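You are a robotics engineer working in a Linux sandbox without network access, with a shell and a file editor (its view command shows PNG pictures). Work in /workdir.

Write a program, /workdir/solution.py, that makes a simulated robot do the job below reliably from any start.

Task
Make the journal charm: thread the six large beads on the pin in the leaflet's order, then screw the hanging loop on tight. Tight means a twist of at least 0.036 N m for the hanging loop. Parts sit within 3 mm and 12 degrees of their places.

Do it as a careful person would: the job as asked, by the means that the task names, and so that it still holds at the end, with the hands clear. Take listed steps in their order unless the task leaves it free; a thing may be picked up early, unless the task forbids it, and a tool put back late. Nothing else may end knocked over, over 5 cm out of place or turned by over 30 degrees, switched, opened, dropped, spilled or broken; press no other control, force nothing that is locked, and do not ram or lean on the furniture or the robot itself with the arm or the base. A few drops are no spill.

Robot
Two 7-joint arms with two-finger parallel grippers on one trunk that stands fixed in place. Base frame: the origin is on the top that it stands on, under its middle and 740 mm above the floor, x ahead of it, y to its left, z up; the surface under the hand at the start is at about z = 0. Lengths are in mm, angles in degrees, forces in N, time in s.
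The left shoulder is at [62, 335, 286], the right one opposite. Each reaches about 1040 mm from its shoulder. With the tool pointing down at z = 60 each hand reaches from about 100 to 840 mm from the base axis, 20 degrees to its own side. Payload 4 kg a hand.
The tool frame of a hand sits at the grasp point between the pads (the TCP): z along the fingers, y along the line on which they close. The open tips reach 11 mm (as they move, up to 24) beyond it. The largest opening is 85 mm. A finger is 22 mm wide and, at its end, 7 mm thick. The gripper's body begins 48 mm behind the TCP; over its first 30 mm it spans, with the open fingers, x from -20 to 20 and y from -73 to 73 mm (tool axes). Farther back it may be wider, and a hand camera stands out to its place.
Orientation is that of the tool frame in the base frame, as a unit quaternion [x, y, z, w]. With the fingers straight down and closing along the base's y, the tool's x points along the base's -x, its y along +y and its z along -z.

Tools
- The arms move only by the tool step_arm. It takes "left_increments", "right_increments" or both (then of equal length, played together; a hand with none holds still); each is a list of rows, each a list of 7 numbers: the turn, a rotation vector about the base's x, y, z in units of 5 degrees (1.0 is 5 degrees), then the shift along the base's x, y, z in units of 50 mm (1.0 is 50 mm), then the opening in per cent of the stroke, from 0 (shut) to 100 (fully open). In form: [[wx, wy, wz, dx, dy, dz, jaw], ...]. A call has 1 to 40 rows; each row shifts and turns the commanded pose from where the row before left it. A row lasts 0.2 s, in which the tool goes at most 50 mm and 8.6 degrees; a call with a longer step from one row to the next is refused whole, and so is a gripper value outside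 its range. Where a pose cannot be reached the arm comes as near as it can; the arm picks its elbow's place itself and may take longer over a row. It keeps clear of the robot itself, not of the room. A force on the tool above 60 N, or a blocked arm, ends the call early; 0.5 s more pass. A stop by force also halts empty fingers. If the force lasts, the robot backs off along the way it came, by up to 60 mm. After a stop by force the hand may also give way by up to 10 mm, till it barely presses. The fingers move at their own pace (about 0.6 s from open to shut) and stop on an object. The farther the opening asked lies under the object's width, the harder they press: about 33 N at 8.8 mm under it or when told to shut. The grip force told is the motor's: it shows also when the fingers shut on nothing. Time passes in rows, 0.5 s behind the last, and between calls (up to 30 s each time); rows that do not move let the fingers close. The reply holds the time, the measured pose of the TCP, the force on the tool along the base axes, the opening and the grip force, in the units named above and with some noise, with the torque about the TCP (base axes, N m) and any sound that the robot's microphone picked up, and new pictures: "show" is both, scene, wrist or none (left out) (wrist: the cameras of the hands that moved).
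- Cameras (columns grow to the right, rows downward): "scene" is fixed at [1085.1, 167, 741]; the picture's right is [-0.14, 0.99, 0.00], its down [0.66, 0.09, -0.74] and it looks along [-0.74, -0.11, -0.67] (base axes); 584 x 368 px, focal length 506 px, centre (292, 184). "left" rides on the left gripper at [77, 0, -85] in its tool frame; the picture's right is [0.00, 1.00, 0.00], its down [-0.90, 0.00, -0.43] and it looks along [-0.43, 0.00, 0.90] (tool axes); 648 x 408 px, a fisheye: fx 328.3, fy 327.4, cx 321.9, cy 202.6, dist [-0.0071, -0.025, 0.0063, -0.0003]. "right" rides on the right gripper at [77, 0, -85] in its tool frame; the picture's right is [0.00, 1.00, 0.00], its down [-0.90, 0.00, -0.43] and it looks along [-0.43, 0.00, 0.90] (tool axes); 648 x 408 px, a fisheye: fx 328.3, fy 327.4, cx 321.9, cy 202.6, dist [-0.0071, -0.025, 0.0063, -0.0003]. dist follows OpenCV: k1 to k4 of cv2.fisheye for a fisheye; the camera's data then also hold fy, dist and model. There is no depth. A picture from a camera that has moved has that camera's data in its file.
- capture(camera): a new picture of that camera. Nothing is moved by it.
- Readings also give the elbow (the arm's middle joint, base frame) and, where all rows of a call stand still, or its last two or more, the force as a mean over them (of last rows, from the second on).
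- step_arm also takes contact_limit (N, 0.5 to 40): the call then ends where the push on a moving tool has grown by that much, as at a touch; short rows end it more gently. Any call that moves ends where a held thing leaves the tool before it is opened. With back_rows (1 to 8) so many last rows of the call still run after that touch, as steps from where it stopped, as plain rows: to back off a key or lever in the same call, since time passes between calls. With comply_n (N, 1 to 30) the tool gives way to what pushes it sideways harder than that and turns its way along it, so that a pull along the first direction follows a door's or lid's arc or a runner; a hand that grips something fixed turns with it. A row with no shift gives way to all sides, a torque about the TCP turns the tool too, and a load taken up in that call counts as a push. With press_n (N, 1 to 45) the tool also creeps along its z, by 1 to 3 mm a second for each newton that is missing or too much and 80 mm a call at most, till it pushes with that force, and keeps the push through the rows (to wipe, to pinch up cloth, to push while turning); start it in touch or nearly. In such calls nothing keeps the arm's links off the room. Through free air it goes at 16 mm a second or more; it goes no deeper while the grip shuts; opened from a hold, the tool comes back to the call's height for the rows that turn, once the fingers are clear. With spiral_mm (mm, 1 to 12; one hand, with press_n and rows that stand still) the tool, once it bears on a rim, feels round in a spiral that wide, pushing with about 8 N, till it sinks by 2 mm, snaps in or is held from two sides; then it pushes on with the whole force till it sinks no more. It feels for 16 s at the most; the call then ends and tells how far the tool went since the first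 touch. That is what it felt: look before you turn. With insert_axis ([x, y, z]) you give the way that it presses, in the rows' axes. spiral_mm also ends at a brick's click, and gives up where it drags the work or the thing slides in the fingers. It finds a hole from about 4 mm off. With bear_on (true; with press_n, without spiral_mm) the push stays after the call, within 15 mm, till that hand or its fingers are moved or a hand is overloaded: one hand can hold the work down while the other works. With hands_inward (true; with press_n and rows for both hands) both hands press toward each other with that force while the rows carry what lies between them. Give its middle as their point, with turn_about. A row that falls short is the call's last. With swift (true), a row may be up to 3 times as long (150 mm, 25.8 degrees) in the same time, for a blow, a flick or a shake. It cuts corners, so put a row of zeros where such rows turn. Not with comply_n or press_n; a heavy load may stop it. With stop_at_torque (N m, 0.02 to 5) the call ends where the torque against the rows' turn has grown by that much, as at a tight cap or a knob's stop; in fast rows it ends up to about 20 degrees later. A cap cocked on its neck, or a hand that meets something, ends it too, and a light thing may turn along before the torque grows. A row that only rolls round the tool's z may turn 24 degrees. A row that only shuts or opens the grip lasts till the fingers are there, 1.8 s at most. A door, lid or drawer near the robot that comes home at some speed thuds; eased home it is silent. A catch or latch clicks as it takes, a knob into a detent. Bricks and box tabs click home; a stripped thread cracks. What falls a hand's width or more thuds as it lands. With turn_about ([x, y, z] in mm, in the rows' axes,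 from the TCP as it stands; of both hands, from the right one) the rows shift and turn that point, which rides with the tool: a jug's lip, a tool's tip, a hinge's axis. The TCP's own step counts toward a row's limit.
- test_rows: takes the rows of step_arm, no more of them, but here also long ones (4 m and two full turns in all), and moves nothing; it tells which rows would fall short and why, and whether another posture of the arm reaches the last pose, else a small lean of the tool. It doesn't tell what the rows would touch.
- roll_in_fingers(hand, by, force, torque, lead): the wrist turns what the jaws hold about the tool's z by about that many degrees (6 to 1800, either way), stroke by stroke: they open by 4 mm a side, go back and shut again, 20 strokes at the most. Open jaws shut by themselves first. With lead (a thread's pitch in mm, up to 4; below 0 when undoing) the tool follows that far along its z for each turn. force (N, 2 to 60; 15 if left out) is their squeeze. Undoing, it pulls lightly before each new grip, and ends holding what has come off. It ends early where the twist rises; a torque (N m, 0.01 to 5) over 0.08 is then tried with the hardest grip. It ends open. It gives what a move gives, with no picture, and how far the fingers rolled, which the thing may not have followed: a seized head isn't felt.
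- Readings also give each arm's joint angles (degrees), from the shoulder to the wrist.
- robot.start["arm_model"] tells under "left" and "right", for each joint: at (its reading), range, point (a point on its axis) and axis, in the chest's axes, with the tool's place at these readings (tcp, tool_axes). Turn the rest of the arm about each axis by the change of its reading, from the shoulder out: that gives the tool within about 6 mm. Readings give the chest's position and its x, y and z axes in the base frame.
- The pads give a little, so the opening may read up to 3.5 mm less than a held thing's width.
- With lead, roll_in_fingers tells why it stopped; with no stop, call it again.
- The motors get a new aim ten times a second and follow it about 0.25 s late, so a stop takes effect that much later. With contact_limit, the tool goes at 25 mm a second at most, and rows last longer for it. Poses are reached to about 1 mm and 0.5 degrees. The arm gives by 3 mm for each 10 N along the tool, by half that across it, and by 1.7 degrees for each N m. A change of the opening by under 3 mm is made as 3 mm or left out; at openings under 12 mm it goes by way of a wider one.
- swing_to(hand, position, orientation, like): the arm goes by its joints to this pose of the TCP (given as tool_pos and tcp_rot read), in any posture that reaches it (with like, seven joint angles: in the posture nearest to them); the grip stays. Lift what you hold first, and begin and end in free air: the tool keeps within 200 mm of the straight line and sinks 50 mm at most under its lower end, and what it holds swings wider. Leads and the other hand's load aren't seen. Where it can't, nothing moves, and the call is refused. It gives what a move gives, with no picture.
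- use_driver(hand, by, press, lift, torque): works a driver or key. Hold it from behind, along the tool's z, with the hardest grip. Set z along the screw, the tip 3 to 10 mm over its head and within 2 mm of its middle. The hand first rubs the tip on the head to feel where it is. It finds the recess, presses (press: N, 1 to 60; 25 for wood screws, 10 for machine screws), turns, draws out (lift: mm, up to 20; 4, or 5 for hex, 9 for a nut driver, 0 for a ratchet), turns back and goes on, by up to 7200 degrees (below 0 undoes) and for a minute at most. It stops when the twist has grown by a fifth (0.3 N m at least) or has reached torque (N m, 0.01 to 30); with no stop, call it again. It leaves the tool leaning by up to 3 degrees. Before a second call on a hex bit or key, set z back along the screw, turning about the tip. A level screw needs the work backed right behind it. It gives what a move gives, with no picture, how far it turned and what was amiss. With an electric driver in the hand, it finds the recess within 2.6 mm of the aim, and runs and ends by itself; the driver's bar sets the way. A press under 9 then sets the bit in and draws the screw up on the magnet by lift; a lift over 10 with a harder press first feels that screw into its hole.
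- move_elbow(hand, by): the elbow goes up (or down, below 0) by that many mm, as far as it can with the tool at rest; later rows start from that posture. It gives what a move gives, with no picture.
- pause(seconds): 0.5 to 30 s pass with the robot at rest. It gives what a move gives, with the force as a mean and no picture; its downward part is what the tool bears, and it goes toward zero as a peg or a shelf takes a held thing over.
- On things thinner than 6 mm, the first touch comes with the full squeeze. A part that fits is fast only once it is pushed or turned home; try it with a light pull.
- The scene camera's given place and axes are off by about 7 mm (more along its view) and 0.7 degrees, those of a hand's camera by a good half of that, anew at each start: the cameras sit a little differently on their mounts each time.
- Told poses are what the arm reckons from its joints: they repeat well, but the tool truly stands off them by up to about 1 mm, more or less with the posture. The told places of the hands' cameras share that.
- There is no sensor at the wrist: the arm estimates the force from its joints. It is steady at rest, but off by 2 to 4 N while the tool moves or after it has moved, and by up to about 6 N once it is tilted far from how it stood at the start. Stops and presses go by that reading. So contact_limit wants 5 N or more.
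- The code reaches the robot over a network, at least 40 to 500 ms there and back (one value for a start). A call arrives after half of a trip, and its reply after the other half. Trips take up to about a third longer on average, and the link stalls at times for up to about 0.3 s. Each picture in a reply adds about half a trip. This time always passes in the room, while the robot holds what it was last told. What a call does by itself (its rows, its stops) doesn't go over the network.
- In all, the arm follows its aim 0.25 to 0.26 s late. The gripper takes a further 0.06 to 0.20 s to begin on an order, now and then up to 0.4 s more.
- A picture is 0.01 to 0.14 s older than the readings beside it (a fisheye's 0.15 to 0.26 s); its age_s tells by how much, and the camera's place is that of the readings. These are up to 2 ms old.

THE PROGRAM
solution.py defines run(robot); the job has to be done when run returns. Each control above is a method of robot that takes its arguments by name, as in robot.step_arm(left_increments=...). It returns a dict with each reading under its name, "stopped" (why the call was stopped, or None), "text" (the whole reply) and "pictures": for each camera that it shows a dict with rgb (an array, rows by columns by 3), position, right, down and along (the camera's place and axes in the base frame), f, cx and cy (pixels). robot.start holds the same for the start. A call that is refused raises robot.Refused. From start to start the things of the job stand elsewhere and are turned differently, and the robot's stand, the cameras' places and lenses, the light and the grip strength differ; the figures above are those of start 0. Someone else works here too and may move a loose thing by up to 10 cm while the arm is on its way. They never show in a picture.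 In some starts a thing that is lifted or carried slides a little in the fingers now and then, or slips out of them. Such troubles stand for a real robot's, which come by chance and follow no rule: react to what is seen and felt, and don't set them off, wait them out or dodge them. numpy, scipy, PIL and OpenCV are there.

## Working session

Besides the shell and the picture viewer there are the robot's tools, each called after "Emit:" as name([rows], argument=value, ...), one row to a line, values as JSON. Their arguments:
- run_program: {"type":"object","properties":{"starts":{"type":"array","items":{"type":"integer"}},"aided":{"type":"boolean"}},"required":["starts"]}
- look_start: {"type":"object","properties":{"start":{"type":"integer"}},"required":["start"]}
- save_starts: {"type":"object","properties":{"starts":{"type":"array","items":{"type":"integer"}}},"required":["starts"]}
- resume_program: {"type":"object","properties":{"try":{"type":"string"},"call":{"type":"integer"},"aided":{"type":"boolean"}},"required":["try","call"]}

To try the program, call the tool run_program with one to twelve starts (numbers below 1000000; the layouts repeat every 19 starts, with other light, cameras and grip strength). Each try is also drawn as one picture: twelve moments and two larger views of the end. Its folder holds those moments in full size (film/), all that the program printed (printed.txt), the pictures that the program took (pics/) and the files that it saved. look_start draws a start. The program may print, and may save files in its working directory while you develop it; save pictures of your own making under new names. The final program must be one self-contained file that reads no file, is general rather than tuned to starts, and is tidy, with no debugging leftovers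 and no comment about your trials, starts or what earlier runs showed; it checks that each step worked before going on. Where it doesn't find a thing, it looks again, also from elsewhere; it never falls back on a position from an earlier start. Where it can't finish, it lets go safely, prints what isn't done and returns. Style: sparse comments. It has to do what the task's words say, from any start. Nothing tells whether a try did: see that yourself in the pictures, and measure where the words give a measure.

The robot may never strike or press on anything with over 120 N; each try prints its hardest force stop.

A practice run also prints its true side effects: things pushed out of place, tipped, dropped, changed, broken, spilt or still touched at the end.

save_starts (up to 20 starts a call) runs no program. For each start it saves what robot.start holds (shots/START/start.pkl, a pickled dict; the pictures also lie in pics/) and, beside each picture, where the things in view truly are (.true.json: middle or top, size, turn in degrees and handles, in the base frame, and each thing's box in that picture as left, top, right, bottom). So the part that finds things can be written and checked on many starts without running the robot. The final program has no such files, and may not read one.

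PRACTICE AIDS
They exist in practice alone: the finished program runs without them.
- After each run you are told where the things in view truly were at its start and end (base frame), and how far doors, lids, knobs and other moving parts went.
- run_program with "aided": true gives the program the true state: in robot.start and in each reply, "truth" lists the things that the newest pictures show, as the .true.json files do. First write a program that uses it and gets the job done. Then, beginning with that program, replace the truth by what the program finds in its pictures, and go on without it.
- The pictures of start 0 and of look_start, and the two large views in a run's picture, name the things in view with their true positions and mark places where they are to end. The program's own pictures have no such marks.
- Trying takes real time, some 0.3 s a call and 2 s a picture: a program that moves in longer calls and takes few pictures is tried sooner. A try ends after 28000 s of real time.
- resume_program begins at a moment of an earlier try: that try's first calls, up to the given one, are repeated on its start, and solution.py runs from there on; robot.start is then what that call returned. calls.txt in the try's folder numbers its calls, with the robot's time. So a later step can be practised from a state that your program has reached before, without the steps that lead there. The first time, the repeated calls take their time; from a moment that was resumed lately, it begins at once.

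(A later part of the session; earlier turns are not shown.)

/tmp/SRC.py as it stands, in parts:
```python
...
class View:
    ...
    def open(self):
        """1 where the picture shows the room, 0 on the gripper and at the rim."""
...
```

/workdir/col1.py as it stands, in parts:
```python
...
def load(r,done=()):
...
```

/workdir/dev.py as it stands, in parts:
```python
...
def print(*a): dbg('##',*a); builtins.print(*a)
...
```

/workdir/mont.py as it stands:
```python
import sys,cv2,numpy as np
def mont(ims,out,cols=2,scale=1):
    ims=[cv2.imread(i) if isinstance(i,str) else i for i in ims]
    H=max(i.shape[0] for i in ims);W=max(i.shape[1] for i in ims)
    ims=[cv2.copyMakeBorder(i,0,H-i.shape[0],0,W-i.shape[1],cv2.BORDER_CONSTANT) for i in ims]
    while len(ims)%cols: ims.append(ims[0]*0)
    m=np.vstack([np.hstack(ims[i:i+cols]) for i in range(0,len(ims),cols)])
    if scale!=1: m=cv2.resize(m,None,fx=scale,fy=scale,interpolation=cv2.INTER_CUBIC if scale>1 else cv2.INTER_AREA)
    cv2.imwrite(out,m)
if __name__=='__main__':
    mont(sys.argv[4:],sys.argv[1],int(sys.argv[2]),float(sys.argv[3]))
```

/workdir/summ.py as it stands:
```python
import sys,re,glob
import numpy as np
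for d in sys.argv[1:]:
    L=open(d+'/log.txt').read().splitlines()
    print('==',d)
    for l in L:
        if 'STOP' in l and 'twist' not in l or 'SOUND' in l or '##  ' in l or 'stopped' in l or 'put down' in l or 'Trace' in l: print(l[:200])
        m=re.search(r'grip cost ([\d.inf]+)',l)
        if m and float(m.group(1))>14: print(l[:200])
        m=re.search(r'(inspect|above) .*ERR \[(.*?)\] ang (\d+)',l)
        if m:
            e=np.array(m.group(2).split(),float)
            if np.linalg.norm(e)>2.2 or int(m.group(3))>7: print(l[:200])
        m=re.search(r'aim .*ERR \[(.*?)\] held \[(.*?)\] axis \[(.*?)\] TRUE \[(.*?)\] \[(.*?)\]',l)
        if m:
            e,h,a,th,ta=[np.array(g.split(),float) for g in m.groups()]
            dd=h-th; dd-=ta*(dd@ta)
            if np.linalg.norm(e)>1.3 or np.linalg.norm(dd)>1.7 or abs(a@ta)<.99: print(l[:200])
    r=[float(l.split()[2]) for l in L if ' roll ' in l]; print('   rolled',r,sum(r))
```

```bash
cd /workdir && python summ.py runs/019_start10*; grep -n "=== mount hanging" -A60 runs/019_start103/log.txt | cut -c1-220 | head -120
```

```text
== runs/019_start100
 227.7 aim [203.85  99.2 ] ERR [-1.15 -0.8 ] held [-0.28  0.   17.7 ] axis [ 0.  0. -1.] TRUE [-1.29  0.45 17.8 ] [ 0. -0. -1.] w 18.8 f 18
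 409.0 aim [204.3  101.35] ERR [-0.7   1.35] held [-6.78  0.   19.83] axis [ 0.99 -0.    0.14] TRUE [-6.3  -0.33 19.69] [1. 0. 0.] w 12.0 f 16
   rolled [450.0, 450.0, 450.0, 450.0, 417.0, 2.0] 2219.0
== runs/019_start101
 148.0 inspect [ 175.59 -281.08   10.5 ] [0. 0. 1.] 6.0 ERR [-2.41 -1.08 -0.5 ] ang 0 true axis [0. 0. 1.]
 186.2 aim [256.3 -50.3] ERR [ 1.3 -0.3] held [ 0.23  0.   21.73] axis [ 0.  0. -1.] TRUE [ 0.6   0.06 20.6 ] [-0.  0. -1.] w 15.5 f 21
 206.6 inspect [ 270.87 -141.31    7.  ] [0. 0. 1.] 0.0 ERR [ 1.87 -1.31  0.  ] ang 0 true axis [0. 0. 1.]
 231.3 aim [256.2 -50.7] ERR [ 1.2 -0.7] held [-0.63  0.   17.87] axis [ 0.  0. -1.] TRUE [-1.07 -0.05 18.5 ] [ 0.   -0.01 -1.  ] w 16.8 f 20
 278.3 aim [256.25 -51.3 ] ERR [ 1.25 -1.3 ] held [-0.43  0.   15.63] axis [ 0.  0. -1.] TRUE [-0.43 -0.36 15.1 ] [ 0.02  0.   -1.  ] w 18.5 f 21
 333.7 aim [256.45 -50.77] ERR [ 1.45 -0.77] held [-0.69  0.   18.2 ] axis [ 0.  0. -1.] TRUE [-0.68  0.01 17.7 ] [-0.  0. -1.] w 14.5 f 21
 379.4 aim [256.2  -50.57] ERR [ 1.2  -0.57] held [-0.26  0.   19.3 ] axis [ 0.  0. -1.] TRUE [-0.36  0.2  19.2 ] [ 0.  0. -1.] w 12.8 f 21
 424.9 aim [256.28 -50.43] ERR [ 1.28 -0.43] held [-1.17  0.   17.42] axis [ 0.  0. -1.] TRUE [-0.76 -0.3  16.  ] [ 0.  0. -1.] w 14.5 f 21
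 444.6 grip cost 23.6 left [ 7.49 -0.   20.79] [ 0.87  0.   -0.5 ] pitch -30 tilt 60 26.0 False
   rolled [450.0, 450.0, 450.0, 450.0, 401.0, 2.0] 2203.0
== runs/019_start102
 360.7 grip cost 17.3 left [-6.   0.  19.5] [ 1. -0.  0.] pitch 0 tilt 90 26.0 False
   rolled [450.0, 450.0, 450.0, 450.0, 378.0, 2.0] 2180.0
== runs/019_start103
 181.7   STOP stopped in row 23 (left hand): the force on the tool changed by as much as was asked; the commanded pose now lies on the row's line, as far 
 242.5 ##   the red bead has moved
 368.3 grip cost 32.5 right [ 7.49  0.   20.79] [ 0.87 -0.   -0.5 ] pitch -30 tilt 60 26.0 False
 394.6 grip cost 15.8 left [-6.   -0.   19.48] [1. 0. 0.] pitch 0 tilt 90 26.0 False
 394.6 grip cost 15.8 left [-6.   -0.   19.48] [1. 0. 0.] pitch 0 tilt 90 26.0 False
 401.7 put down [174.7  74.8  88.2]
 418.3   STOP stopped in row 6 (right hand): the held thing left the tool; the commanded pose is now the measured one
 418.3 ##   the hanging loop is not in the fingers
 448.0 inspect [210.12 122.03   6.  ] [ 0.58 -0.81  0.  ] 0.0 ERR [-3.26  0.54  0.  ] ang 40 true axis [-0.07 -1.    0.  ]
 448.0 grip cost inf None None None None 0.0 False
 448.0 grip cost 17.1 right [-8.5  5.5 19.5] [-0. -1.  0.] pitch 0 tilt -90 37.0 False
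 461.0 above [209.74 120.68   6.  ] 0.0 ERR [-3.64 -0.81  0.  ] ang 40 true axis [-0.07 -1.    0.  ]
 467.5 grip cost 19.1 right [-6.    0.   19.91] [ 1. -0.  0.] pitch 0 tilt 90 26.0 False
 467.5 grip cost 15.7 right [-6.   -0.   19.91] [1. 0. 0.] pitch 0 tilt 90 26.0 False
 467.5 grip cost 14.2 right [-6.    0.   19.91] [ 1. -0.  0.] pitch 0 tilt 90 26.0 False
 467.5 grip cost 18.8 right [-6.   -0.   19.91] [1. 0. 0.] pitch 0 tilt 90 26.0 False
 467.5 grip cost 17.3 right [-6.    0.   19.91] [ 1. -0.  0.] pitch 0 tilt 90 26.0 False
 467.5 grip cost 19.9 right [-6.    0.   19.91] [ 1. -0.  0.] pitch 0 tilt 90 26.0 False
 467.5 grip cost 15.8 left [-6.   -0.   19.91] [1. 0. 0.] pitch 0 tilt 90 26.0 False
 467.5 grip cost 15.8 left [-6.   -0.   19.91] [1. 0. 0.] pitch 0 tilt 90 26.0 False
 485.5 put down [175.1  74.7  86.2]
 487.6 grip cost 14.6 right [-6.   0.  19.5] [ 1. -0.  0.] pitch 0 tilt 90 26.0 False
 521.8 aim [254.81   0.6 ] ERR [-0.19  0.6 ] held [-7.46  0.   19.48] axis [ 1. -0.  0.] TRUE [-5.19 -0.58 17.32] [1.   0.05 0.02] w 12.0 f 7
   rolled [450.0, 450.0, 450.0, 450.0, 401.0, 3.0] 2204.0
162: 354.2 === mount hanging loop
163- 368.3   look 55 hanging_find right [134.3  66.2 134.9]
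164- 368.3   axis (array([0.87, 0.5 , 0.  ]), np.float64(1.0823700428009033)) 1
165- 368.3   centre [115.07  46.51   6.  ] 0.73 3.35
166- 368.3 inspect [115.07  46.51   6.  ] [0.87 0.5  0.  ] 0.0 ERR [-0.22 -0.66  0.  ] ang 1 true axis [0.86 0.52 0.  ]
167- 368.3 grip cost 32.5 right [ 7.49  0.   20.79] [ 0.87 -0.   -0.5 ] pitch -30 tilt 60 26.0 False
168- 368.3 grip cost 13.9 right [ 7.08  0.   20.38] [ 0.97 -0.   -0.26] pitch -15 tilt 75 26.0 False
169- 383.4   look 56 hanging_measure_from_above right [114.   45.6  72.8]
170- 383.4   centre [114.99  47.48   6.  ] 0.71 3.44
171- 383.4 above [114.99  47.48   6.  ] 0.0 ERR [-0.29  0.32  0.  ] ang 1 true axis [0.86 0.52 0.  ]
172- 387.0   look 57 hanging_pick right [113.8  46.2  27.5]
173- 387.0   centre [115.29  47.18   6.  ] 0.59 3.37
174- 394.6 picked w 12.0 [ 7.24 -0.   20.32]
175- 394.6 grip cost 13.3 right [-6.    0.   19.48] [ 1. -0.  0.] pitch 0 tilt 90 26.0 False
176- 394.6 grip cost 15.8 left [-6.   -0.   19.48] [1. 0. 0.] pitch 0 tilt 90 26.0 False
177- 394.6 grip cost 15.8 left [-6.   -0.   19.48] [1. 0. 0.] pitch 0 tilt 90 26.0 False
178- 394.6 grip cost 12.7 right [-6.    0.   19.48] [ 1. -0.  0.] pitch 0 tilt 90 26.0 False
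179- 394.6 grip cost 12.6 right [-6.    0.   19.48] [ 1. -0.  0.] pitch 0 tilt 90 26.0 False
180- 394.6 grip cost 12.4 right [-6.   -0.   19.48] [1. 0. 0.] pitch 0 tilt 90 26.0 False
181- 394.6 grip cost 12.3 right [-6.    0.   19.48] [ 1. -0.  0.] pitch 0 tilt 90 26.0 False
182- 394.6 grip cost 12.2 right [-6.   -0.   19.48] [1. 0. 0.] pitch 0 tilt 90 26.0 False
183- 394.6 grip cost 12.2 right [-6.    0.   19.48] [ 1. -0.  0.] pitch 0 tilt 90 26.0 False
184- 394.6 grip cost 12.5 right [-6.    0.   19.48] [ 1. -0.  0.] pitch 0 tilt 90 26.0 False
185- 394.6 grip cost 12.7 right [-6.    0.   19.48] [ 1. -0.  0.] pitch 0 tilt 90 26.0 False
186- 394.6 grip cost 12.9 right [-6.    0.   19.48] [ 1. -0.  0.] pitch 0 tilt 90 26.0 False
187- 401.7 put down [174.7  74.8  88.2]
188- 404.2   look 58 hanging_find right [153.8  62.9 135.3]
189- 404.2   axis (array([ 0.86,  0.51, -0.  ]), np.float64(1.1994636058807373)) 1
190- 404.2   centre [177.87  72.54   6.  ] 0.69 3.39
191- 404.2 inspect [177.87  72.54   6.  ] [ 0.86  0.51 -0.  ] 0.0 ERR [-0.37  0.29  0.  ] ang 1 true axis [0.87 0.5  0.  ]
192- 404.2 grip cost 11.8 right [-6.   0.  19.5] [ 1. -0.  0.] pitch 0 tilt 90 26.0 False
193- 406.9   look 59 hanging_measure_from_above right [183.1  76.   70.8]
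194- 406.9   centre [177.72  71.94   6.  ] 0.67 3.38
195- 406.9 above [177.72  71.94   6.  ] 0.0 ERR [-0.52 -0.31  0.  ] ang 1 true axis [0.87 0.5  0.  ]
196- 410.4   look 60 hanging_pick right [183.   74.7  25.3]
197- 410.4   centre [178.09  71.87   6.  ] 0.49 3.37
198- 418.3   STOP stopped in row 6 (right hand): the held thing left the tool; the commanded pose is now the measured one
199- 418.3 ##   the hanging loop is not in the fingers
200: 418.3 === mount hanging loop
201- 419.3   look 61 hanging_on_pin right [183.   74.9  95.5]
202- 427.8   look 62 hanging_on_pin right [238.3  14.1 230.5]
203- 438.8   look 63 hanging_on_pin left [244.2 -18.6 231.1]
204- 438.8 on_pin False (array([213.38, 121.49,   6.  ]), array([-0.07, -1.  ,  0.  ]))
205- 441.7   look 64 hanging_find left [244.  -30.1 284.2]
206- 448.0   look 65 hanging_find left [234.9 126.2 134.9]
207- 448.0   axis (array([ 0.58, -0.81,  0.  ]), np.float64(1.1675482988357544)) 1
208- 448.0   centre [210.12 122.03   6.  ] 0.73 3.66
209- 448.0 inspect [210.12 122.03   6.  ] [ 0.58 -0.81  0.  ] 0.0 ERR [-3.26  0.54  0.  ] ang 40 true axis [-0.07 -1.    0.  ]
210- 448.0 grip cost inf None None None None 0.0 False
211- 448.0 grip cost 17.1 right [-8.5  5.5 19.5] [-0. -1.  0.] pitch 0 tilt -90 37.0 False
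212- 461.0   look 66 hanging_measure_from_above right [206.2 112.7  70.2]
213- 461.0   centre [209.74 120.68   6.  ] 0.69 3.73
214- 461.0 above [209.74 120.68   6.  ] 0.0 ERR [-3.64 -0.81  0.  ] ang 40 true axis [-0.07 -1.    0.  ]
215- 464.5   look 67 hanging_pick right [206.  111.2  25.9]
216- 464.5   centre [209.59 121.2    6.  ] 0.41 3.38
217- 467.5 picked w 22.4 [-8.68  0.   19.91]
218- 467.5 grip cost 19.1 right [-6.    0.   19.91] [ 1. -0.  0.] pitch 0 tilt 90 26.0 False
219- 467.5 grip cost 13.2 right [-6.    0.   19.91] [ 1. -0.  0.] pitch 0 tilt 90 26.0 False
220- 467.5 grip cost 15.7 right [-6.   -0.   19.91] [1. 0. 0.] pitch 0 tilt 90 26.0 False
221- 467.5 grip cost 13.5 right [-6.    0.   19.91] [ 1. -0.  0.] pitch 0 tilt 90 26.0 False
222- 467.5 grip cost 12.6 right [-6.   -0.   19.91] [1. 0. 0.] pitch 0 tilt 90 26.0 False
223- 467.5 grip cost 12.4 right [-6.    0.   19.91] [ 1. -0.  0.] pitch 0 tilt 90 26.0 False
224- 467.5 grip cost 14.2 right [-6.    0.   19.91] [ 1. -0.  0.] pitch 0 tilt 90 26.0 False
225- 467.5 grip cost 18.8 right [-6.   -0.   19.91] [1. 0. 0.] pitch 0 tilt 90 26.0 False
226- 467.5 grip cost 17.3 right [-6.    0.   19.91] [ 1. -0.  0.] pitch 0 tilt 90 26.0 False
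227- 467.5 grip cost 19.9 right [-6.    0.   19.91] [ 1. -0.  0.] pitch 0 tilt 90 26.0 False
228- 467.5 grip cost 15.8 left [-6.   -0.   19.91] [1. 0. 0.] pitch 0 tilt 90 26.0 False
229- 467.5 grip cost 15.8 left [-6.   -0.   19.91] [1. 0. 0.] pitch 0 tilt 90 26.0 False
230- 485.5 put down [175.1  74.7  86.2]
231- 487.6   look 68 hanging_find right [141.2  75.1 134.8]
232- 487.6   axis (array([0., 1., 0.]), np.float64(1.1953027248382568)) 1
233- 487.6   centre [169.17  70.27   6.  ] 0.74 3.73
234- 487.6 inspect [169.17  70.27   6.  ] [0. 1. 0.] 0.0 ERR [0.27 0.77 0.  ] ang 1 true axis [0.02 1.   0.  ]
235- 487.6 grip cost 14.6 right [-6.   0.  19.5] [ 1. -0.  0.] pitch 0 tilt 90 26.0 False
236- 495.4   look 69 hanging_measure_from_above right [169.4  75.9  70.3]
237- 495.4   centre [168.35  69.74   6.  ] 0.71 3.31
238- 495.4 above [168.35  69.74   6.  ] 0.0 ERR [-0.56  0.24  0.  ] ang 1 true axis [0.02 1.   0.  ]
239- 499.0   look 70 hanging_pick right [168.7  75.4  25.8]
240- 499.0   centre [168.42  69.97   6.  ] 0.54 3.32
241- 506.6 picked w 12.0 [-5.58 -0.   19.79]
242- 518.4   look 71 hanging_take_aim right [327.  -44.5 158.8]
243- 520.2   look 72 hanging_take_aim right [257.5 -84.8 158.7]
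244- 521.8   look 73 hanging_take_aim right [265.  -16.9 158.7]
245- 521.8   find_pin [254.81   0.6 ] 1.34
246- 521.8 aim [254.81   0.6 ] ERR [-0.19  0.6 ] held [-7.46  0.   19.48] axis [ 1. -0.  0.] TRUE [-5.19 -0.58 17.32] [1.   0.05 0.02] w 12.0 f 7
247- 526.1 insert [264.55 -16.28 138.46] [264.1 -15.8 134.7]
248- 529.2   look 74 hanging_on_pin right [264.4 -16.5 180.9]
249- 529.2 on_pin True (array([255. ,   0. , 127.5]), array([0., 0., 1.]))
250- 529.2 ## hanging loop is on the pin
251- 589.0 roll 450.0 [255.1   0.3 147.7] [1.5, 0.3, -1.6] [0.09, 0.34, 0.15]
252- 623.2 roll 450.0 [255.1  -0.1 147.2] [1.4, 1.9, -2.4] [-0.19, 0.32, 0.25]
253- 665.4 roll 450.0 [255.1   0.4 147.1] [1.8, 1.6, -2.9] [-0.05, 0.39, 0.18]
254- 699.6 roll 450.0 [254.8   0.6 146.9] [1.0, 0.3, -1.6] [0.14, 0.34, 0.11]
255- 749.9   STOP the twist at the wrist rose to the torque asked for
256- 749.9 roll 401.0 [255.3   0.  145.9] [1.1, 0.3, -0.8] [0.03, 0.24, 0.07]
257- 761.9   STOP the twist at the wrist rose to the torque asked for
258- 761.9 roll 3.0 [255.   -0.2 145.8] [1.4, 2.1, 0.7] [-0.2, 0.39, 0.13]
259- 765.1   look 75 hanging_on_pin left [254.6   0.4 188.5]
260- 765.1 on_pin True (array([255. ,   0. , 124.5]), array([0., 0., 1.]))
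```

View /workdir/runs/019_start103/film.png

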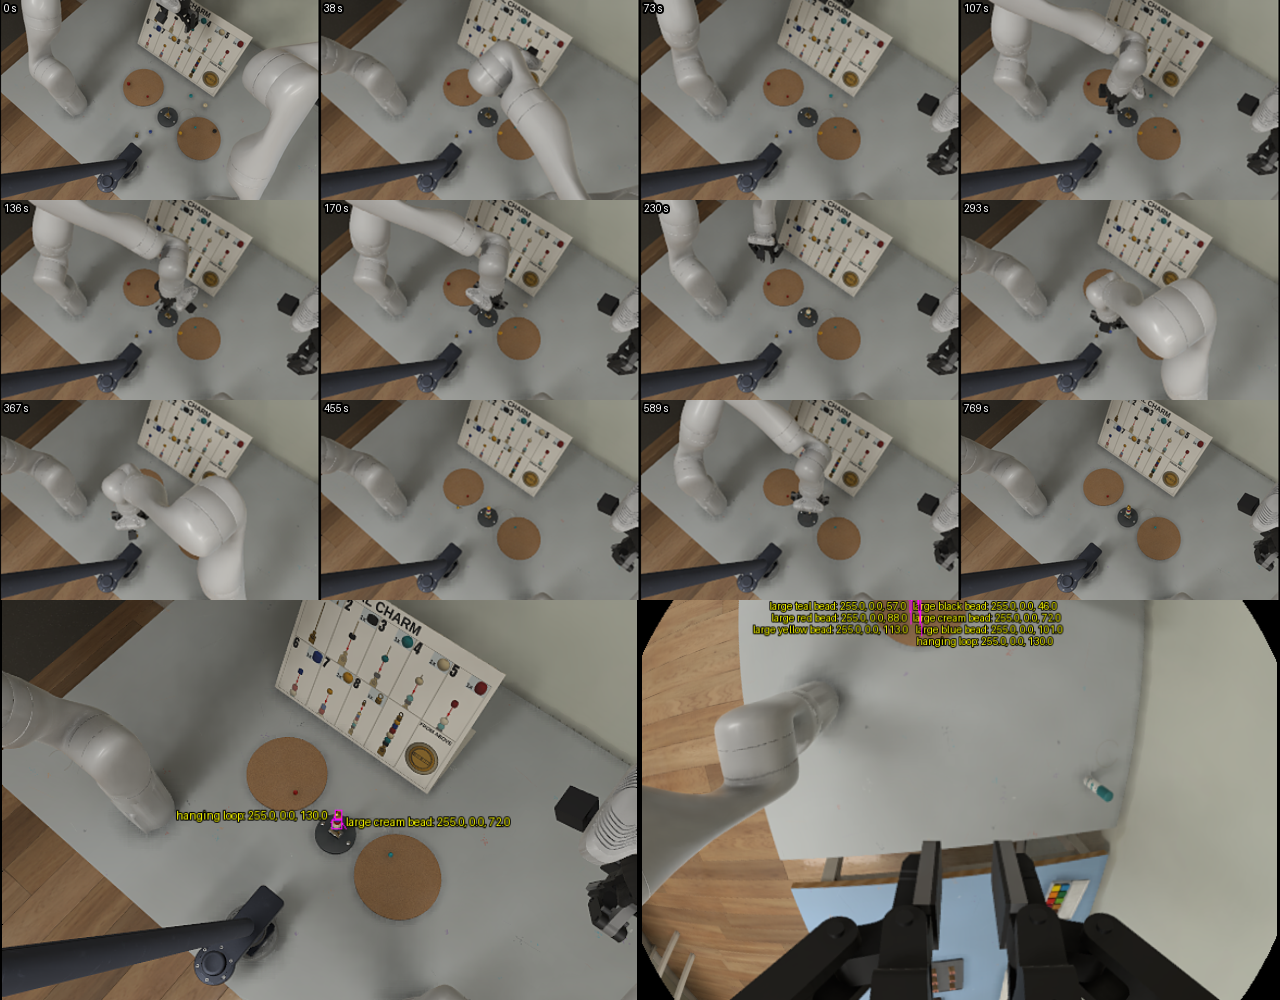

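```bash
cd /workdir && for d in runs/019_start10* runs/014_start2[0-8] runs/015_start*; do echo -n "$d: "; grep -o " w [0-9.]* f [0-9]*" $d/log.txt | awk '{printf "%s/%s ", $2,$4}'; echo; done; sed -n '/^ *[0-9]*[.:] /p' runs/019_start103/calls.txt | awk 'NR>=165 && NR<=185' | cut -c1-260; cat data.py | head -40
```

```text
runs/019_start100: 16.1/16 16.8/20 18.8/18 14.8/19 12.8/20 14.4/19 12.0/16 
runs/019_start101: 15.5/21 16.8/20 18.5/21 14.5/21 12.8/21 14.5/21 12.0/21 
runs/019_start102: 16.0/17 16.8/20 18.9/20 14.5/20 12.8/21 14.5/20 11.5/20 
runs/019_start103: 16.0/20 16.3/21 18.4/20 14.8/21 12.7/21 14.8/21 12.0/7 
runs/014_start20: 16.1/17 16.8/16 18.4/18 14.7/20 12.9/20 14.5/20 11.5/17 
runs/014_start21: 15.6/22 16.4/21 18.3/20 14.4/21 12.9/20 14.8/21 12.1/22 
runs/014_start22: 15.7/16 16.8/16 18.8/17 14.5/18 12.8/16 14.5/17 11.9/18 
runs/014_start23: 16.1/18 16.8/17 18.4/17 14.7/20 12.9/21 14.7/20 12.0/20 
runs/014_start24: 16.1/19 16.5/16 18.7/17 14.7/18 12.8/18 14.3/18 12.1/20 
runs/014_start25: 15.7/20 16.5/19 18.5/20 14.8/19 12.9/20 14.8/17 12.0/24 
runs/014_start26: 16.0/19 16.8/20 18.5/18 14.8/18 12.9/19 14.8/19 12.0/19 
runs/014_start27: 16.0/22 16.7/23 18.4/22 15.0/22 12.9/22 15.0/22 11.9/22 
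runs/014_start28: 15.6/17 16.7/19 18.4/19 14.8/18 12.7/19 14.8/19 11.6/17 
runs/015_start29: 16.1/18 16.5/20 18.5/21 14.7/20 12.8/20 14.7/18 12.1/19 
runs/015_start30: 16.0/19 16.4/18 18.4/17 14.8/20 12.8/21 14.8/17 12.0/20 
runs/015_start31: 15.7/17 16.8/18 18.4/18 14.7/20 12.8/20 14.7/20 12.0/16 
runs/015_start32: 15.6/20 16.5/17 18.9/18 14.7/18 12.9/18 14.7/18 12.0/20 
runs/015_start33: 15.6/18 16.7/18 18.7/17 14.7/21 12.8/20 14.3/20 12.1/17 
runs/015_start34: 15.6/21 16.8/20 18.8/21 14.8/20 12.8/20 14.8/20 12.0/22 
runs/015_start35: 16.0/19 16.3/19 18.6/19 14.8/20 12.9/19 14.4/19 12.2/19 
runs/015_start36: 16.1/18 16.8/17 18.5/17 14.4/19 12.7/20 14.9/18 12.0/20 
runs/015_start37: 15.6/21 16.0/20 18.2/21 14.8/21 12.9/20 14.4/21 12.2/22 
import pickle,glob,os,time,sys
def load_src(parts='a_base b_room c_cam d_see'.split(),g=None):
    src=''.join(open(f'/workdir/src/{p}.py').read() for p in parts if os.path.exists(f'/workdir/src/{p}.py'))
    exec(compile(src,'SRC','exec'),g); open('/tmp/SRC.py','w').write(src)
load_src(g=globals())
from mont import mont
np.set_printoptions(precision=2,suppress=True,linewidth=190)
RUNS=['runs/010_start0']+[f'runs/011_start{s}' for s in range(1,10)]+[f'runs/012_start{s}' for s in range(10,19)]
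def cams(run):
    f=run+'/cam.pk'
    return {h:Camera(*c) for h,c in pickle.load(open(f,'rb')).items()} if os.path.exists(f) else {h:Camera() for h in HANDS}
def getview(f):
    d=pickle.load(open(f,'rb'))
    if 'jpg' in d['P']: d['P']['rgb']=cv2.imdecode(d['P']['jpg'],1)
    v=View(d['P'],d['tool'],d['width'],cams(os.path.dirname(f))[d['hand']]); v.hand=d['hand']; v.truth=d['truth']; v.tag=d['tag']; v.f=f; v.now=d['now']; v.q=d['q']; return v
def views(run,pat=''): return [getview(f) for f in sorted(glob.glob(f'{run}/v*{pat}*.pkl'))]
def bgr(v): return np.ascontiguousarray(v.rgb[:,:,::-1]).astype(np.uint8)
def tthing(v,k):
    t=v.truth.get(('large ' if k is not LOOP else '')+k.name); return t
def troom(T):
    r=Room(); r.joints={h:np.array([0,-20,0,80,0,110,90.]) for h in HANDS}
    for t in T.values():
        c=np.array(t['centre']); n=t['name']
        if n=='leaflet':
            f=t['yaw']-90; r.leaflet=Leaflet(np.r_[c[:2],0]+96.5*heading(f),f)
        elif n=='charm pin': r.pin=c[:2]
        elif 'cork' in n: r.coasters.append(c[:2])
        elif 'small' in n: r.clutter.append(c)
        else:
            for k in BEADS+[LOOP]:
                if k.name in n and c[2]<30:
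                    tl=np.radians(t['tilt']); ax=np.cos(tl)*UP+np.sin(tl)*heading(t['yaw']-90); r.things[k]=Thing(k,c-5.5*ax*(k is LOOP),ax,6. if t['foot_top_z'][0]>3 else 0.)
    return r
def overlay(v,th,size=44,z=3.2,extra=None):
    p=Patch(v,th.kind,th.centre); span=np.arange(-size,size+1/z,1/z)*.4
    im=sample(v.rgb/v.camera.white.astype('f4'),v.project(th.centre+vec(span,span[:,None])@p.plane))
    im=np.ascontiguousarray((255*np.clip(im/255,0,1)**.7)[...,::-1]).astype(np.uint8)
    def put(X,c):
        for q in np.atleast_2d((p.pixel(X)-p.HALF+size)*z): cv2.circle(im,(int(round(q[0])),int(round(q[1]))),1,c,-1)
    for t,col in((extra,(0,255,0)),(th,(0,0,255))):
```

```bash
cd /workdir && python - <<'E'
import pickle,cv2,numpy as np,glob
ims=[]
for n in (60,61,65,66):
    f=glob.glob('runs/019_start103/v%03d_*.pkl'%n)[0]
    d=pickle.load(open(f,'rb'))
    im=cv2.imdecode(d['P']['jpg'],1)
    print(n,[t for t in d['now'] or [] if 'loop' in t['name']])
    ims.append(cv2.resize(im[100:330,200:460],None,fx=2.4,fy=2.4,interpolation=cv2.INTER_CUBIC))
cv2.imwrite('tmp_a.png',np.vstack([np.hstack(ims[:2]),np.hstack(ims[2:])])[...,::-1])
E
```

```text
60 [{'name': 'hanging loop', 'centre': [183.0, 75.0, 6.0], 'size': [12.0, 12.0, 23.0], 'yaw': 120.0, 'tilt': 90, 'foot_top_z': [-2.0, 15.0]}]
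61 [{'name': 'hanging loop', 'centre': [213.0, 116.0, 6.0], 'size': [12.0, 12.0, 23.0], 'yaw': -4.0, 'tilt': 90, 'foot_top_z': [0.0, 12.0]}]
65 [{'name': 'hanging loop', 'centre': [213.0, 116.0, 6.0], 'size': [12.0, 12.0, 23.0], 'yaw': -4.0, 'tilt': 90, 'foot_top_z': [0.0, 12.0]}]
66 [{'name': 'hanging loop', 'centre': [213.0, 116.0, 6.0], 'size': [12.0, 12.0, 23.0], 'yaw': -4.0, 'tilt': 90, 'foot_top_z': [0.0, 12.0]}]
```

View /workdir/tmp_a.png

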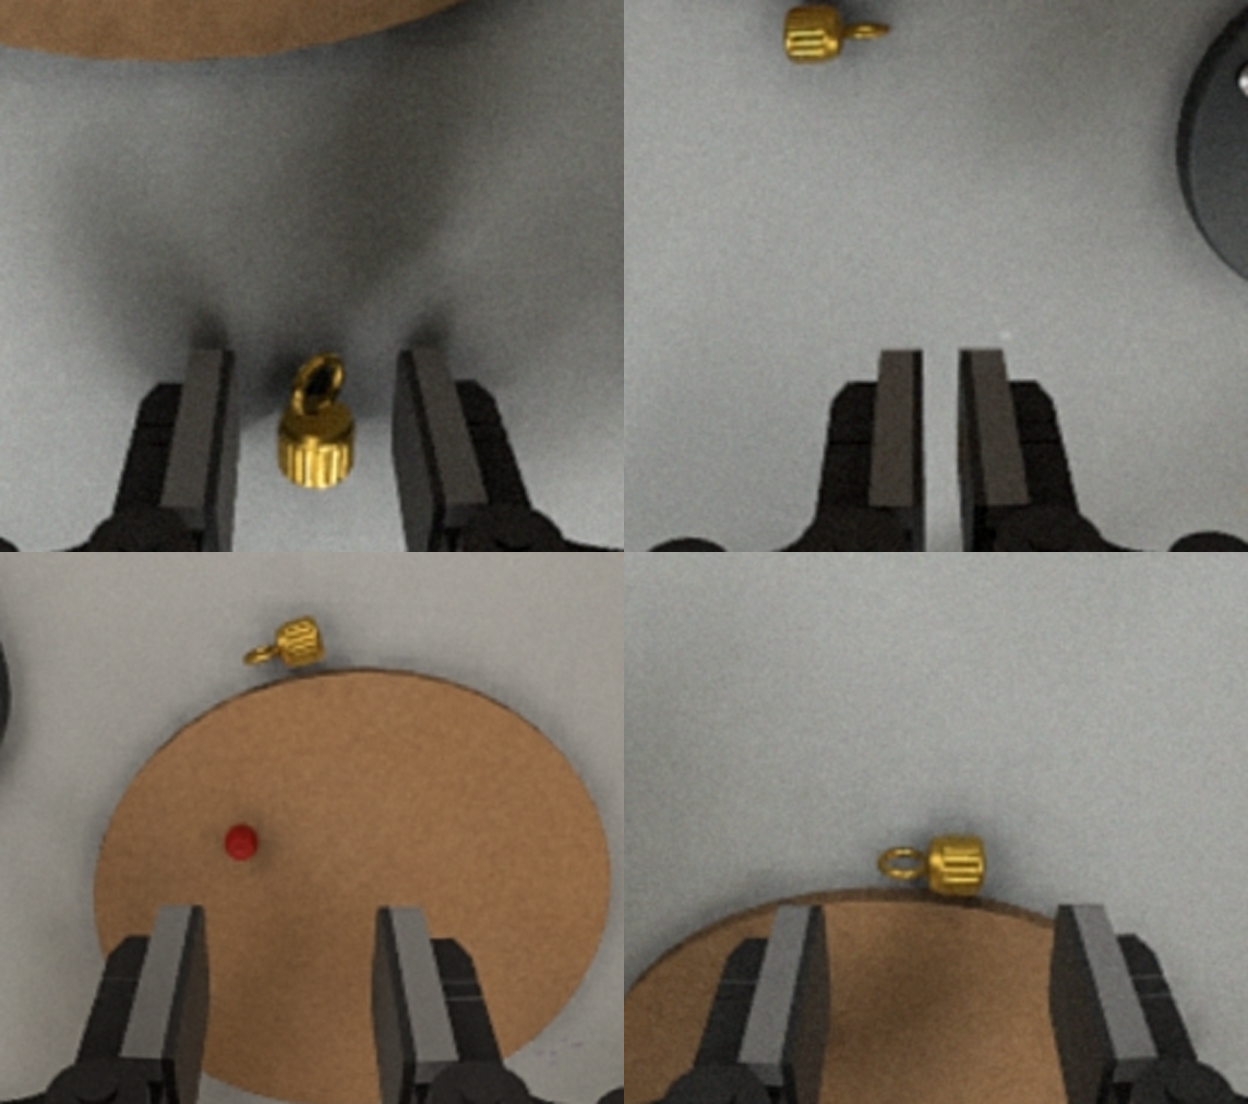

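```bash
cd /workdir && head -c 600 runs/019_start103/calls.txt; echo; grep -n "" runs/019_start103/calls.txt | awk -F'[ :]+' '1' | sed -n '190,250p' | cut -c1-220
```

```text
1 1.6 s step_arm
2 2.9 s step_arm
3 6.8 s swing_to
4 10.6 s swing_to
5 17.5 s swing_to
6 20.7 s swing_to
7 24.5 s swing_to
8 25.6 s step_arm
9 37.9 s swing_to
10 38.9 s step_arm
11 41.3 s swing_to
12 42.3 s step_arm
13 50.0 s swing_to
14 54.1 s swing_to
15 55.0 s step_arm
16 67.1 s swing_to
17 68.1 s step_arm
18 71.2 s swing_to
19 72.9 s step_arm
20 78.8 s step_arm
21 88.5 s swing_to
22 89.5 s step_arm
23 98.5 s swing_to
24 99.5 s step_arm
25 102.6 s swing_to
26 103.6 s step_arm
27 107.2 s swing_to
28 110.8 s swing_to
29 111.8 s step_arm
30 114.1 s swing_to
31 115.0 s step_arm
32 116.8 s step_
190:190 403.3 s swing_to
191:191 404.2 s step_arm
192:192 405.9 s swing_to
193:193 406.9 s step_arm
194:194 407.9 s step_arm
195:195 409.4 s step_arm
196:196 410.4 s step_arm
197:197 416.3 s step_arm
198:198 418.3 s step_arm
199:199 419.3 s step_arm
200:200 420.5 s step_arm
201:201 421.6 s swing_to
202:202 426.9 s swing_to
203:203 427.8 s step_arm
204:204 430.5 s swing_to
205:205 433.0 s swing_to
206:206 435.4 s swing_to
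207:207 437.9 s swing_to
208:208 438.8 s step_arm
209:209 440.7 s swing_to
210:210 441.7 s step_arm
211:211 447.1 s swing_to
212:212 448.0 s step_arm
213:213 449.9 s step_arm
214:214 452.5 s swing_to
215:215 455.1 s swing_to
216:216 457.5 s swing_to
217:217 460.0 s swing_to
218:218 461.0 s step_arm
219:219 462.0 s step_arm
220:220 463.6 s step_arm
221:221 464.5 s step_arm
222:222 465.8 s step_arm
223:223 467.5 s step_arm
224:224 479.9 s swing_to
225:225 480.9 s step_arm
226:226 483.0 s step_arm
227:227 484.4 s step_arm
228:228 485.5 s step_arm
229:229 486.7 s swing_to
230:230 487.6 s step_arm
231:231 489.1 s step_arm
232:232 494.5 s swing_to
233:233 495.4 s step_arm
234:234 496.5 s step_arm
235:235 498.1 s step_arm
236:236 499.0 s step_arm
237:237 504.9 s step_arm
238:238 506.6 s step_arm
239:239 509.6 s swing_to
240:240 512.5 s swing_to
241:241 515.5 s swing_to
242:242 516.8 s swing_to
243:243 518.4 s step_arm
244:244 520.2 s step_arm
245:245 521.8 s step_arm
246:246 523.5 s step_arm
247:247 526.1 s step_arm
248:248 527.2 s step_arm
249:249 528.3 s step_arm
250:250 529.2 s step_arm
```

```bash
cd /workdir && cat > solution.py <<'E'
def run(robot):
    s=robot.start
    print('start',s['time'],s['right_gripper_width'],s['right_grip_force'],s['right_tool_pos'],s['right_force'])
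    print(s['text'][:900])
    def jaw(w,n=2):
        t=jaw.t
        r=robot.step_arm(right_increments=[[0,0,0,0,0,0,w/.85]]*n); jaw.t=r['time']
        print('ask %.1f -> w %.1f f %.1f dt %.1f'%(w,r['right_gripper_width'],r['right_grip_force'],r['time']-t),r['right_force'],r['stopped'])
    jaw.t=s['time']
    jaw(7); jaw(7)
    for w in (7,7,7,7,7,7,4,4,4,4,0,0,0,0):
        jaw(26); jaw(w); jaw(w)
E
```

```text
(no output)
```

Emit:
resume_program(try="019_start103", call=197, aided=true)

```text
start 103: the program ran to its end; ended at 474 s after 44 calls; force stops 0; side effects: charm loop is still touched; picture: runs/020_start103/film.png
truly, at the start (base frame, mm): large black bead middle [324.0, -182.0, 11.0], turned -94.0 degrees; large teal bead middle [389.0, -18.0, 7.0], turned 80.0 degrees; large cream bead middle [391.0, -90.0, 8.0], turned -104.0 degrees; large red bead middle [265.0, 219.0, 14.0], turned 65.0 degrees; large blue bead middle [163.0, 16.0, 6.0], turned -18.0 degrees; large yellow bead middle [232.0, -81.0, 12.0], turned -93.0 degrees; hanging loop middle [120.0, 50.0, 6.0], turned 121.0 degrees; leaflet middle [541.0, 115.0, 133.0], turned -90.0 degrees; glue stick middle [650.0, -530.0, 49.0], turned -90.0 degrees; cork coaster middle [296.0, 163.0, 3.0], turned -82.0 degrees; small red bead middle [271.0, 120.0, 11.0], turned -82.0 degrees; charm pin middle [255.0, 0.0, 67.0], turned -90.0 degrees; small teal bead middle [288.0, -113.0, 11.0], turned -88.0 degrees; cork coaster middle [264.0, -149.0, 3.0], turned -88.0 degrees
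truly, at the end (base frame, mm): large black bead middle [255.0, 0.0, 46.0], turned -94.0 degrees; large teal bead middle [255.0, 0.0, 57.0], turned 78.0 degrees; large cream bead middle [255.0, 0.0, 72.0], turned -116.0 degrees; large red bead middle [255.0, 0.0, 87.0], turned 69.0 degrees; large blue bead middle [255.0, 0.0, 101.0], turned -21.0 degrees; large yellow bead middle [255.0, 0.0, 113.0], turned -94.0 degrees; hanging loop middle [182.0, 75.0, 6.0], turned 121.0 degrees; small red bead middle [271.0, 120.0, 11.0], turned -82.0 degrees; charm pin middle [255.0, 0.0, 67.0], turned -90.0 degrees; cork coaster middle [296.0, 163.0, 3.0], turned -82.0 degrees; small teal bead middle [288.0, -113.0, 11.0], turned -88.0 degrees; cork coaster middle [264.0, -149.0, 3.0], turned -88.0 degrees; leaflet middle [541.0, 115.0, 133.0], turned -90.0 degrees
0.0, -280.0]
chest position: [0.0, -0.0, 285.6]
chest axes: [[1.0, 0.0, 0.0], [0.0, 1.0, 0.0], [0.0, 0.0, 1.0]]
ask 7.0 -> w 12.0 f 7.8 dt 0.9 [-0.6, -0.4, 0.1] None
ask 7.0 -> w 12.0 f 8.0 dt 1.0 [-0.5, -0.6, 0.1] None
ask 26.0 -> w 26.4 f 0.0 dt 1.3 [-0.5, -0.6, -0.2] None
ask 7.0 -> w 12.0 f 9.2 dt 5.8 [-1.0, -0.7, -0.1] None
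ask 7.0 -> w 12.0 f 8.6 dt 0.9 [-1.1, -0.6, -0.2] None
ask 26.0 -> w 26.4 f 0.1 dt 1.4 [-1.2, -0.6, -0.1] None
ask 7.0 -> w 12.0 f 20.9 dt 1.7 [-0.4, -0.8, -0.4] None
ask 7.0 -> w 12.0 f 20.6 dt 0.9 [-0.5, -0.5, -0.2] None
ask 26.0 -> w 26.0 f 0.0 dt 1.2 [0.9, -0.5, -0.6] None
ask 7.0 -> w 12.0 f 20.8 dt 2.0 [0.9, -0.6, -0.3] None
ask 7.0 -> w 12.0 f 21.0 dt 0.9 [1.0, -0.6, -0.4] None
ask 26.0 -> w 26.0 f 0.0 dt 1.2 [1.0, -0.6, -0.5] None
ask 7.0 -> w 12.0 f 21.0 dt 1.9 [1.1, -0.4, -0.4] None
ask 7.0 -> w 12.0 f 20.9 dt 1.0 [1.2, -0.3, -0.4] None
ask 26.0 -> w 26.0 f 0.0 dt 1.1 [1.1, -0.4, -0.4] None
ask 7.0 -> w 12.0 f 21.2 dt 1.7 [1.8, -0.5, 1.5] None
ask 7.0 -> w 12.0 f 20.8 dt 1.0 [1.6, -0.6, 1.5] None
ask 26.0 -> w 26.0 f 0.1 dt 1.1 [1.7, -0.5, 1.7] None
ask 7.0 -> w 12.0 f 20.8 dt 1.8 [1.9, -0.6, 1.5] None
ask 7.0 -> w 12.0 f 20.4 dt 0.9 [1.7, -0.7, 1.8] None
ask 26.0 -> w 26.0 f 0.0 dt 1.4 [3.3, -0.7, 0.4] None
ask 4.0 -> w 12.0 f 14.5 dt 1.3 [3.2, -0.5, 1.1] None
ask 4.0 -> w 12.0 f 14.3 dt 1.0 [3.4, -0.5, 1.0] None
ask 26.0 -> w 26.0 f 0.0 dt 1.3 [1.0, 0.5, 1.5] None
ask 4.0 -> w 12.0 f 15.0 dt 1.2 [1.0, 0.0, 1.0] None
ask 4.0 -> w 12.0 f 14.2 dt 0.9 [1.1, -0.2, 1.0] None
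ask 26.0 -> w 26.0 f 0.1 dt 1.2 [1.0, 0.0, 1.1] None
ask 4.0 -> w 12.0 f 14.1 dt 1.3 [0.9, 0.0, 0.9] None
ask 4.0 -> w 12.0 f 14.2 dt 1.0 [0.9, 0.1, 1.0] None
ask 26.0 -> w 26.0 f 0.0 dt 1.1 [1.0, -0.1, 0.9] None
ask 4.0 -> w 12.0 f 14.3 dt 1.4 [0.9, -0.5, 0.6] None
ask 4.0 -> w 12.0 f 13.8 dt 0.9 [1.0, -0.4, 0.6] None
ask 26.0 -> w 26.0 f 0.0 dt 1.1 [0.9, -0.5, 0.7] None
ask 0.0 -> w 12.0 f 21.1 dt 1.2 [1.1, -0.4, 0.8] None
ask 0.0 -> w 12.0 f 20.4 dt 0.9 [1.1, -0.4, 0.7] None
ask 26.0 -> w 26.0 f 0.0 dt 1.2 [1.1, -0.4, 0.6] None
ask 0.0 -> w 11.6 f 21.0 dt 1.3 [0.9, -0.5, 0.8] None
ask 0.0 -> w 11.6 f 20.5 dt 1.0 [0.8, -0.5, 1.0] None
ask 26.0 -> w 26.0 f 0.1 dt 1.1 [0.9, -0.4, 0.7] None
ask 0.0 -> w 11.6 f 20.5 dt 1.2 [1.1, -0.5, 0.8] None
ask 0.0 -> w 11.6 f 21.1 dt 0.9 [1.2, -0.3, 0.8] None
ask 26.0 -> w 26.0 f 0.1 dt 1.2 [0.9, -0.5, 0.6] None
ask 0.0 -> w 11.6 f 21.0 dt 1.5 [0.9, -0.5, 0.7] None
ask 0.0 -> w 11.6 f 20.7 dt 1.0 [1.1, -0.3, 0.7] None
```

```bash
cd /workdir && cat > solution.py <<'E'
def run(robot):
    s=robot.start
    def go(dz,w,n):
        r=robot.step_arm(right_increments=[[0,0,0,0,0,dz/n/50,w/.85]]*n)
        print('dz %.0f ask %.1f -> w %.1f f %.1f'%(dz,w,r['right_gripper_width'],r['right_grip_force']),r['right_tool_pos'],r['stopped'])
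        return r
    for i in range(3):
        go(0,0,2)
        r=go(70,0,6)
        if r['stopped']: break
        go(0,0,10); go(-60,0,6); go(-10,0,6); go(0,26,2)
E
```

```text
(no output)
```

Emit:
resume_program(try="019_start103", call=196, aided=true)

```text
start 103: the program ran to its end; ended at 441 s after 18 calls; force stops 0; side effects: none; picture: runs/021_start103/film.png
truly, at the start (base frame, mm): large black bead middle [324.0, -182.0, 11.0], turned -94.0 degrees; large teal bead middle [389.0, -18.0, 7.0], turned 80.0 degrees; large cream bead middle [391.0, -90.0, 8.0], turned -104.0 degrees; large red bead middle [265.0, 219.0, 14.0], turned 65.0 degrees; large blue bead middle [163.0, 16.0, 6.0], turned -18.0 degrees; large yellow bead middle [232.0, -81.0, 12.0], turned -93.0 degrees; hanging loop middle [120.0, 50.0, 6.0], turned 121.0 degrees; leaflet middle [541.0, 115.0, 133.0], turned -90.0 degrees; glue stick middle [650.0, -530.0, 49.0], turned -90.0 degrees; cork coaster middle [296.0, 163.0, 3.0], turned -82.0 degrees; small red bead middle [271.0, 120.0, 11.0], turned -82.0 degrees; charm pin middle [255.0, 0.0, 67.0], turned -90.0 degrees; small teal bead middle [288.0, -113.0, 11.0], turned -88.0 degrees; cork coaster middle [264.0, -149.0, 3.0], turned -88.0 degrees
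truly, at the end (base frame, mm): large black bead middle [255.0, 0.0, 46.0], turned -94.0 degrees; large teal bead middle [255.0, 0.0, 57.0], turned 78.0 degrees; large cream bead middle [255.0, 0.0, 72.0], turned -116.0 degrees; large red bead middle [255.0, 0.0, 87.0], turned 69.0 degrees; large blue bead middle [255.0, 0.0, 101.0], turned -21.0 degrees; large yellow bead middle [255.0, 0.0, 113.0], turned -94.0 degrees; hanging loop middle [183.0, 75.0, 6.0], turned 121.0 degrees; small red bead middle [271.0, 120.0, 11.0], turned -82.0 degrees; charm pin middle [255.0, 0.0, 67.0], turned -90.0 degrees; cork coaster middle [296.0, 163.0, 3.0], turned -82.0 degrees; small teal bead middle [288.0, -113.0, 11.0], turned -88.0 degrees; cork coaster middle [264.0, -149.0, 3.0], turned -88.0 degrees; leaflet middle [541.0, 115.0, 133.0], turned -90.0 degrees
dz 0 ask 0.0 -> w 12.0 f 20.6 [183.1, 74.5, 25.3] None
dz 70 ask 0.0 -> w 12.0 f 19.6 [183.3, 75.0, 96.1] None
dz 0 ask 0.0 -> w 12.0 f 20.5 [183.3, 74.8, 95.5] None
dz -60 ask 0.0 -> w 12.0 f 20.8 [182.8, 74.7, 35.2] None
dz -10 ask 0.0 -> w 12.0 f 20.4 [182.8, 74.5, 25.3] None
dz 0 ask 26.0 -> w 26.0 f 0.0 [182.8, 74.5, 25.3] None
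dz 0 ask 0.0 -> w 12.0 f 20.9 [182.8, 74.4, 25.2] None
dz 70 ask 0.0 -> w 12.0 f 20.9 [183.5, 74.9, 96.1] None
dz 0 ask 0.0 -> w 12.0 f 20.9 [183.5, 74.8, 95.6] None
dz -60 ask 0.0 -> w 12.0 f 20.4 [182.6, 74.9, 35.3] None
dz -10 ask 0.0 -> w 12.0 f 20.8 [182.5, 74.7, 25.2] None
dz 0 ask 26.0 -> w 26.0 f 0.1 [182.5, 74.7, 25.3] None
dz 0 ask 0.0 -> w 12.0 f 21.0 [182.5, 74.7, 25.2] None
dz 70 ask 0.0 -> w 12.0 f 20.4 [182.7, 75.1, 96.3] None
dz 0 ask 0.0 -> w 12.0 f 20.7 [182.8, 75.0, 95.8] None
dz -60 ask 0.0 -> w 12.0 f 21.0 [182.8, 75.2, 35.5] None
dz -10 ask 0.0 -> w 12.0 f 20.5 [182.7, 74.8, 25.1] None
dz 0 ask 26.0 -> w 26.0 f 0.0 [182.7, 74.8, 25.1] None
```

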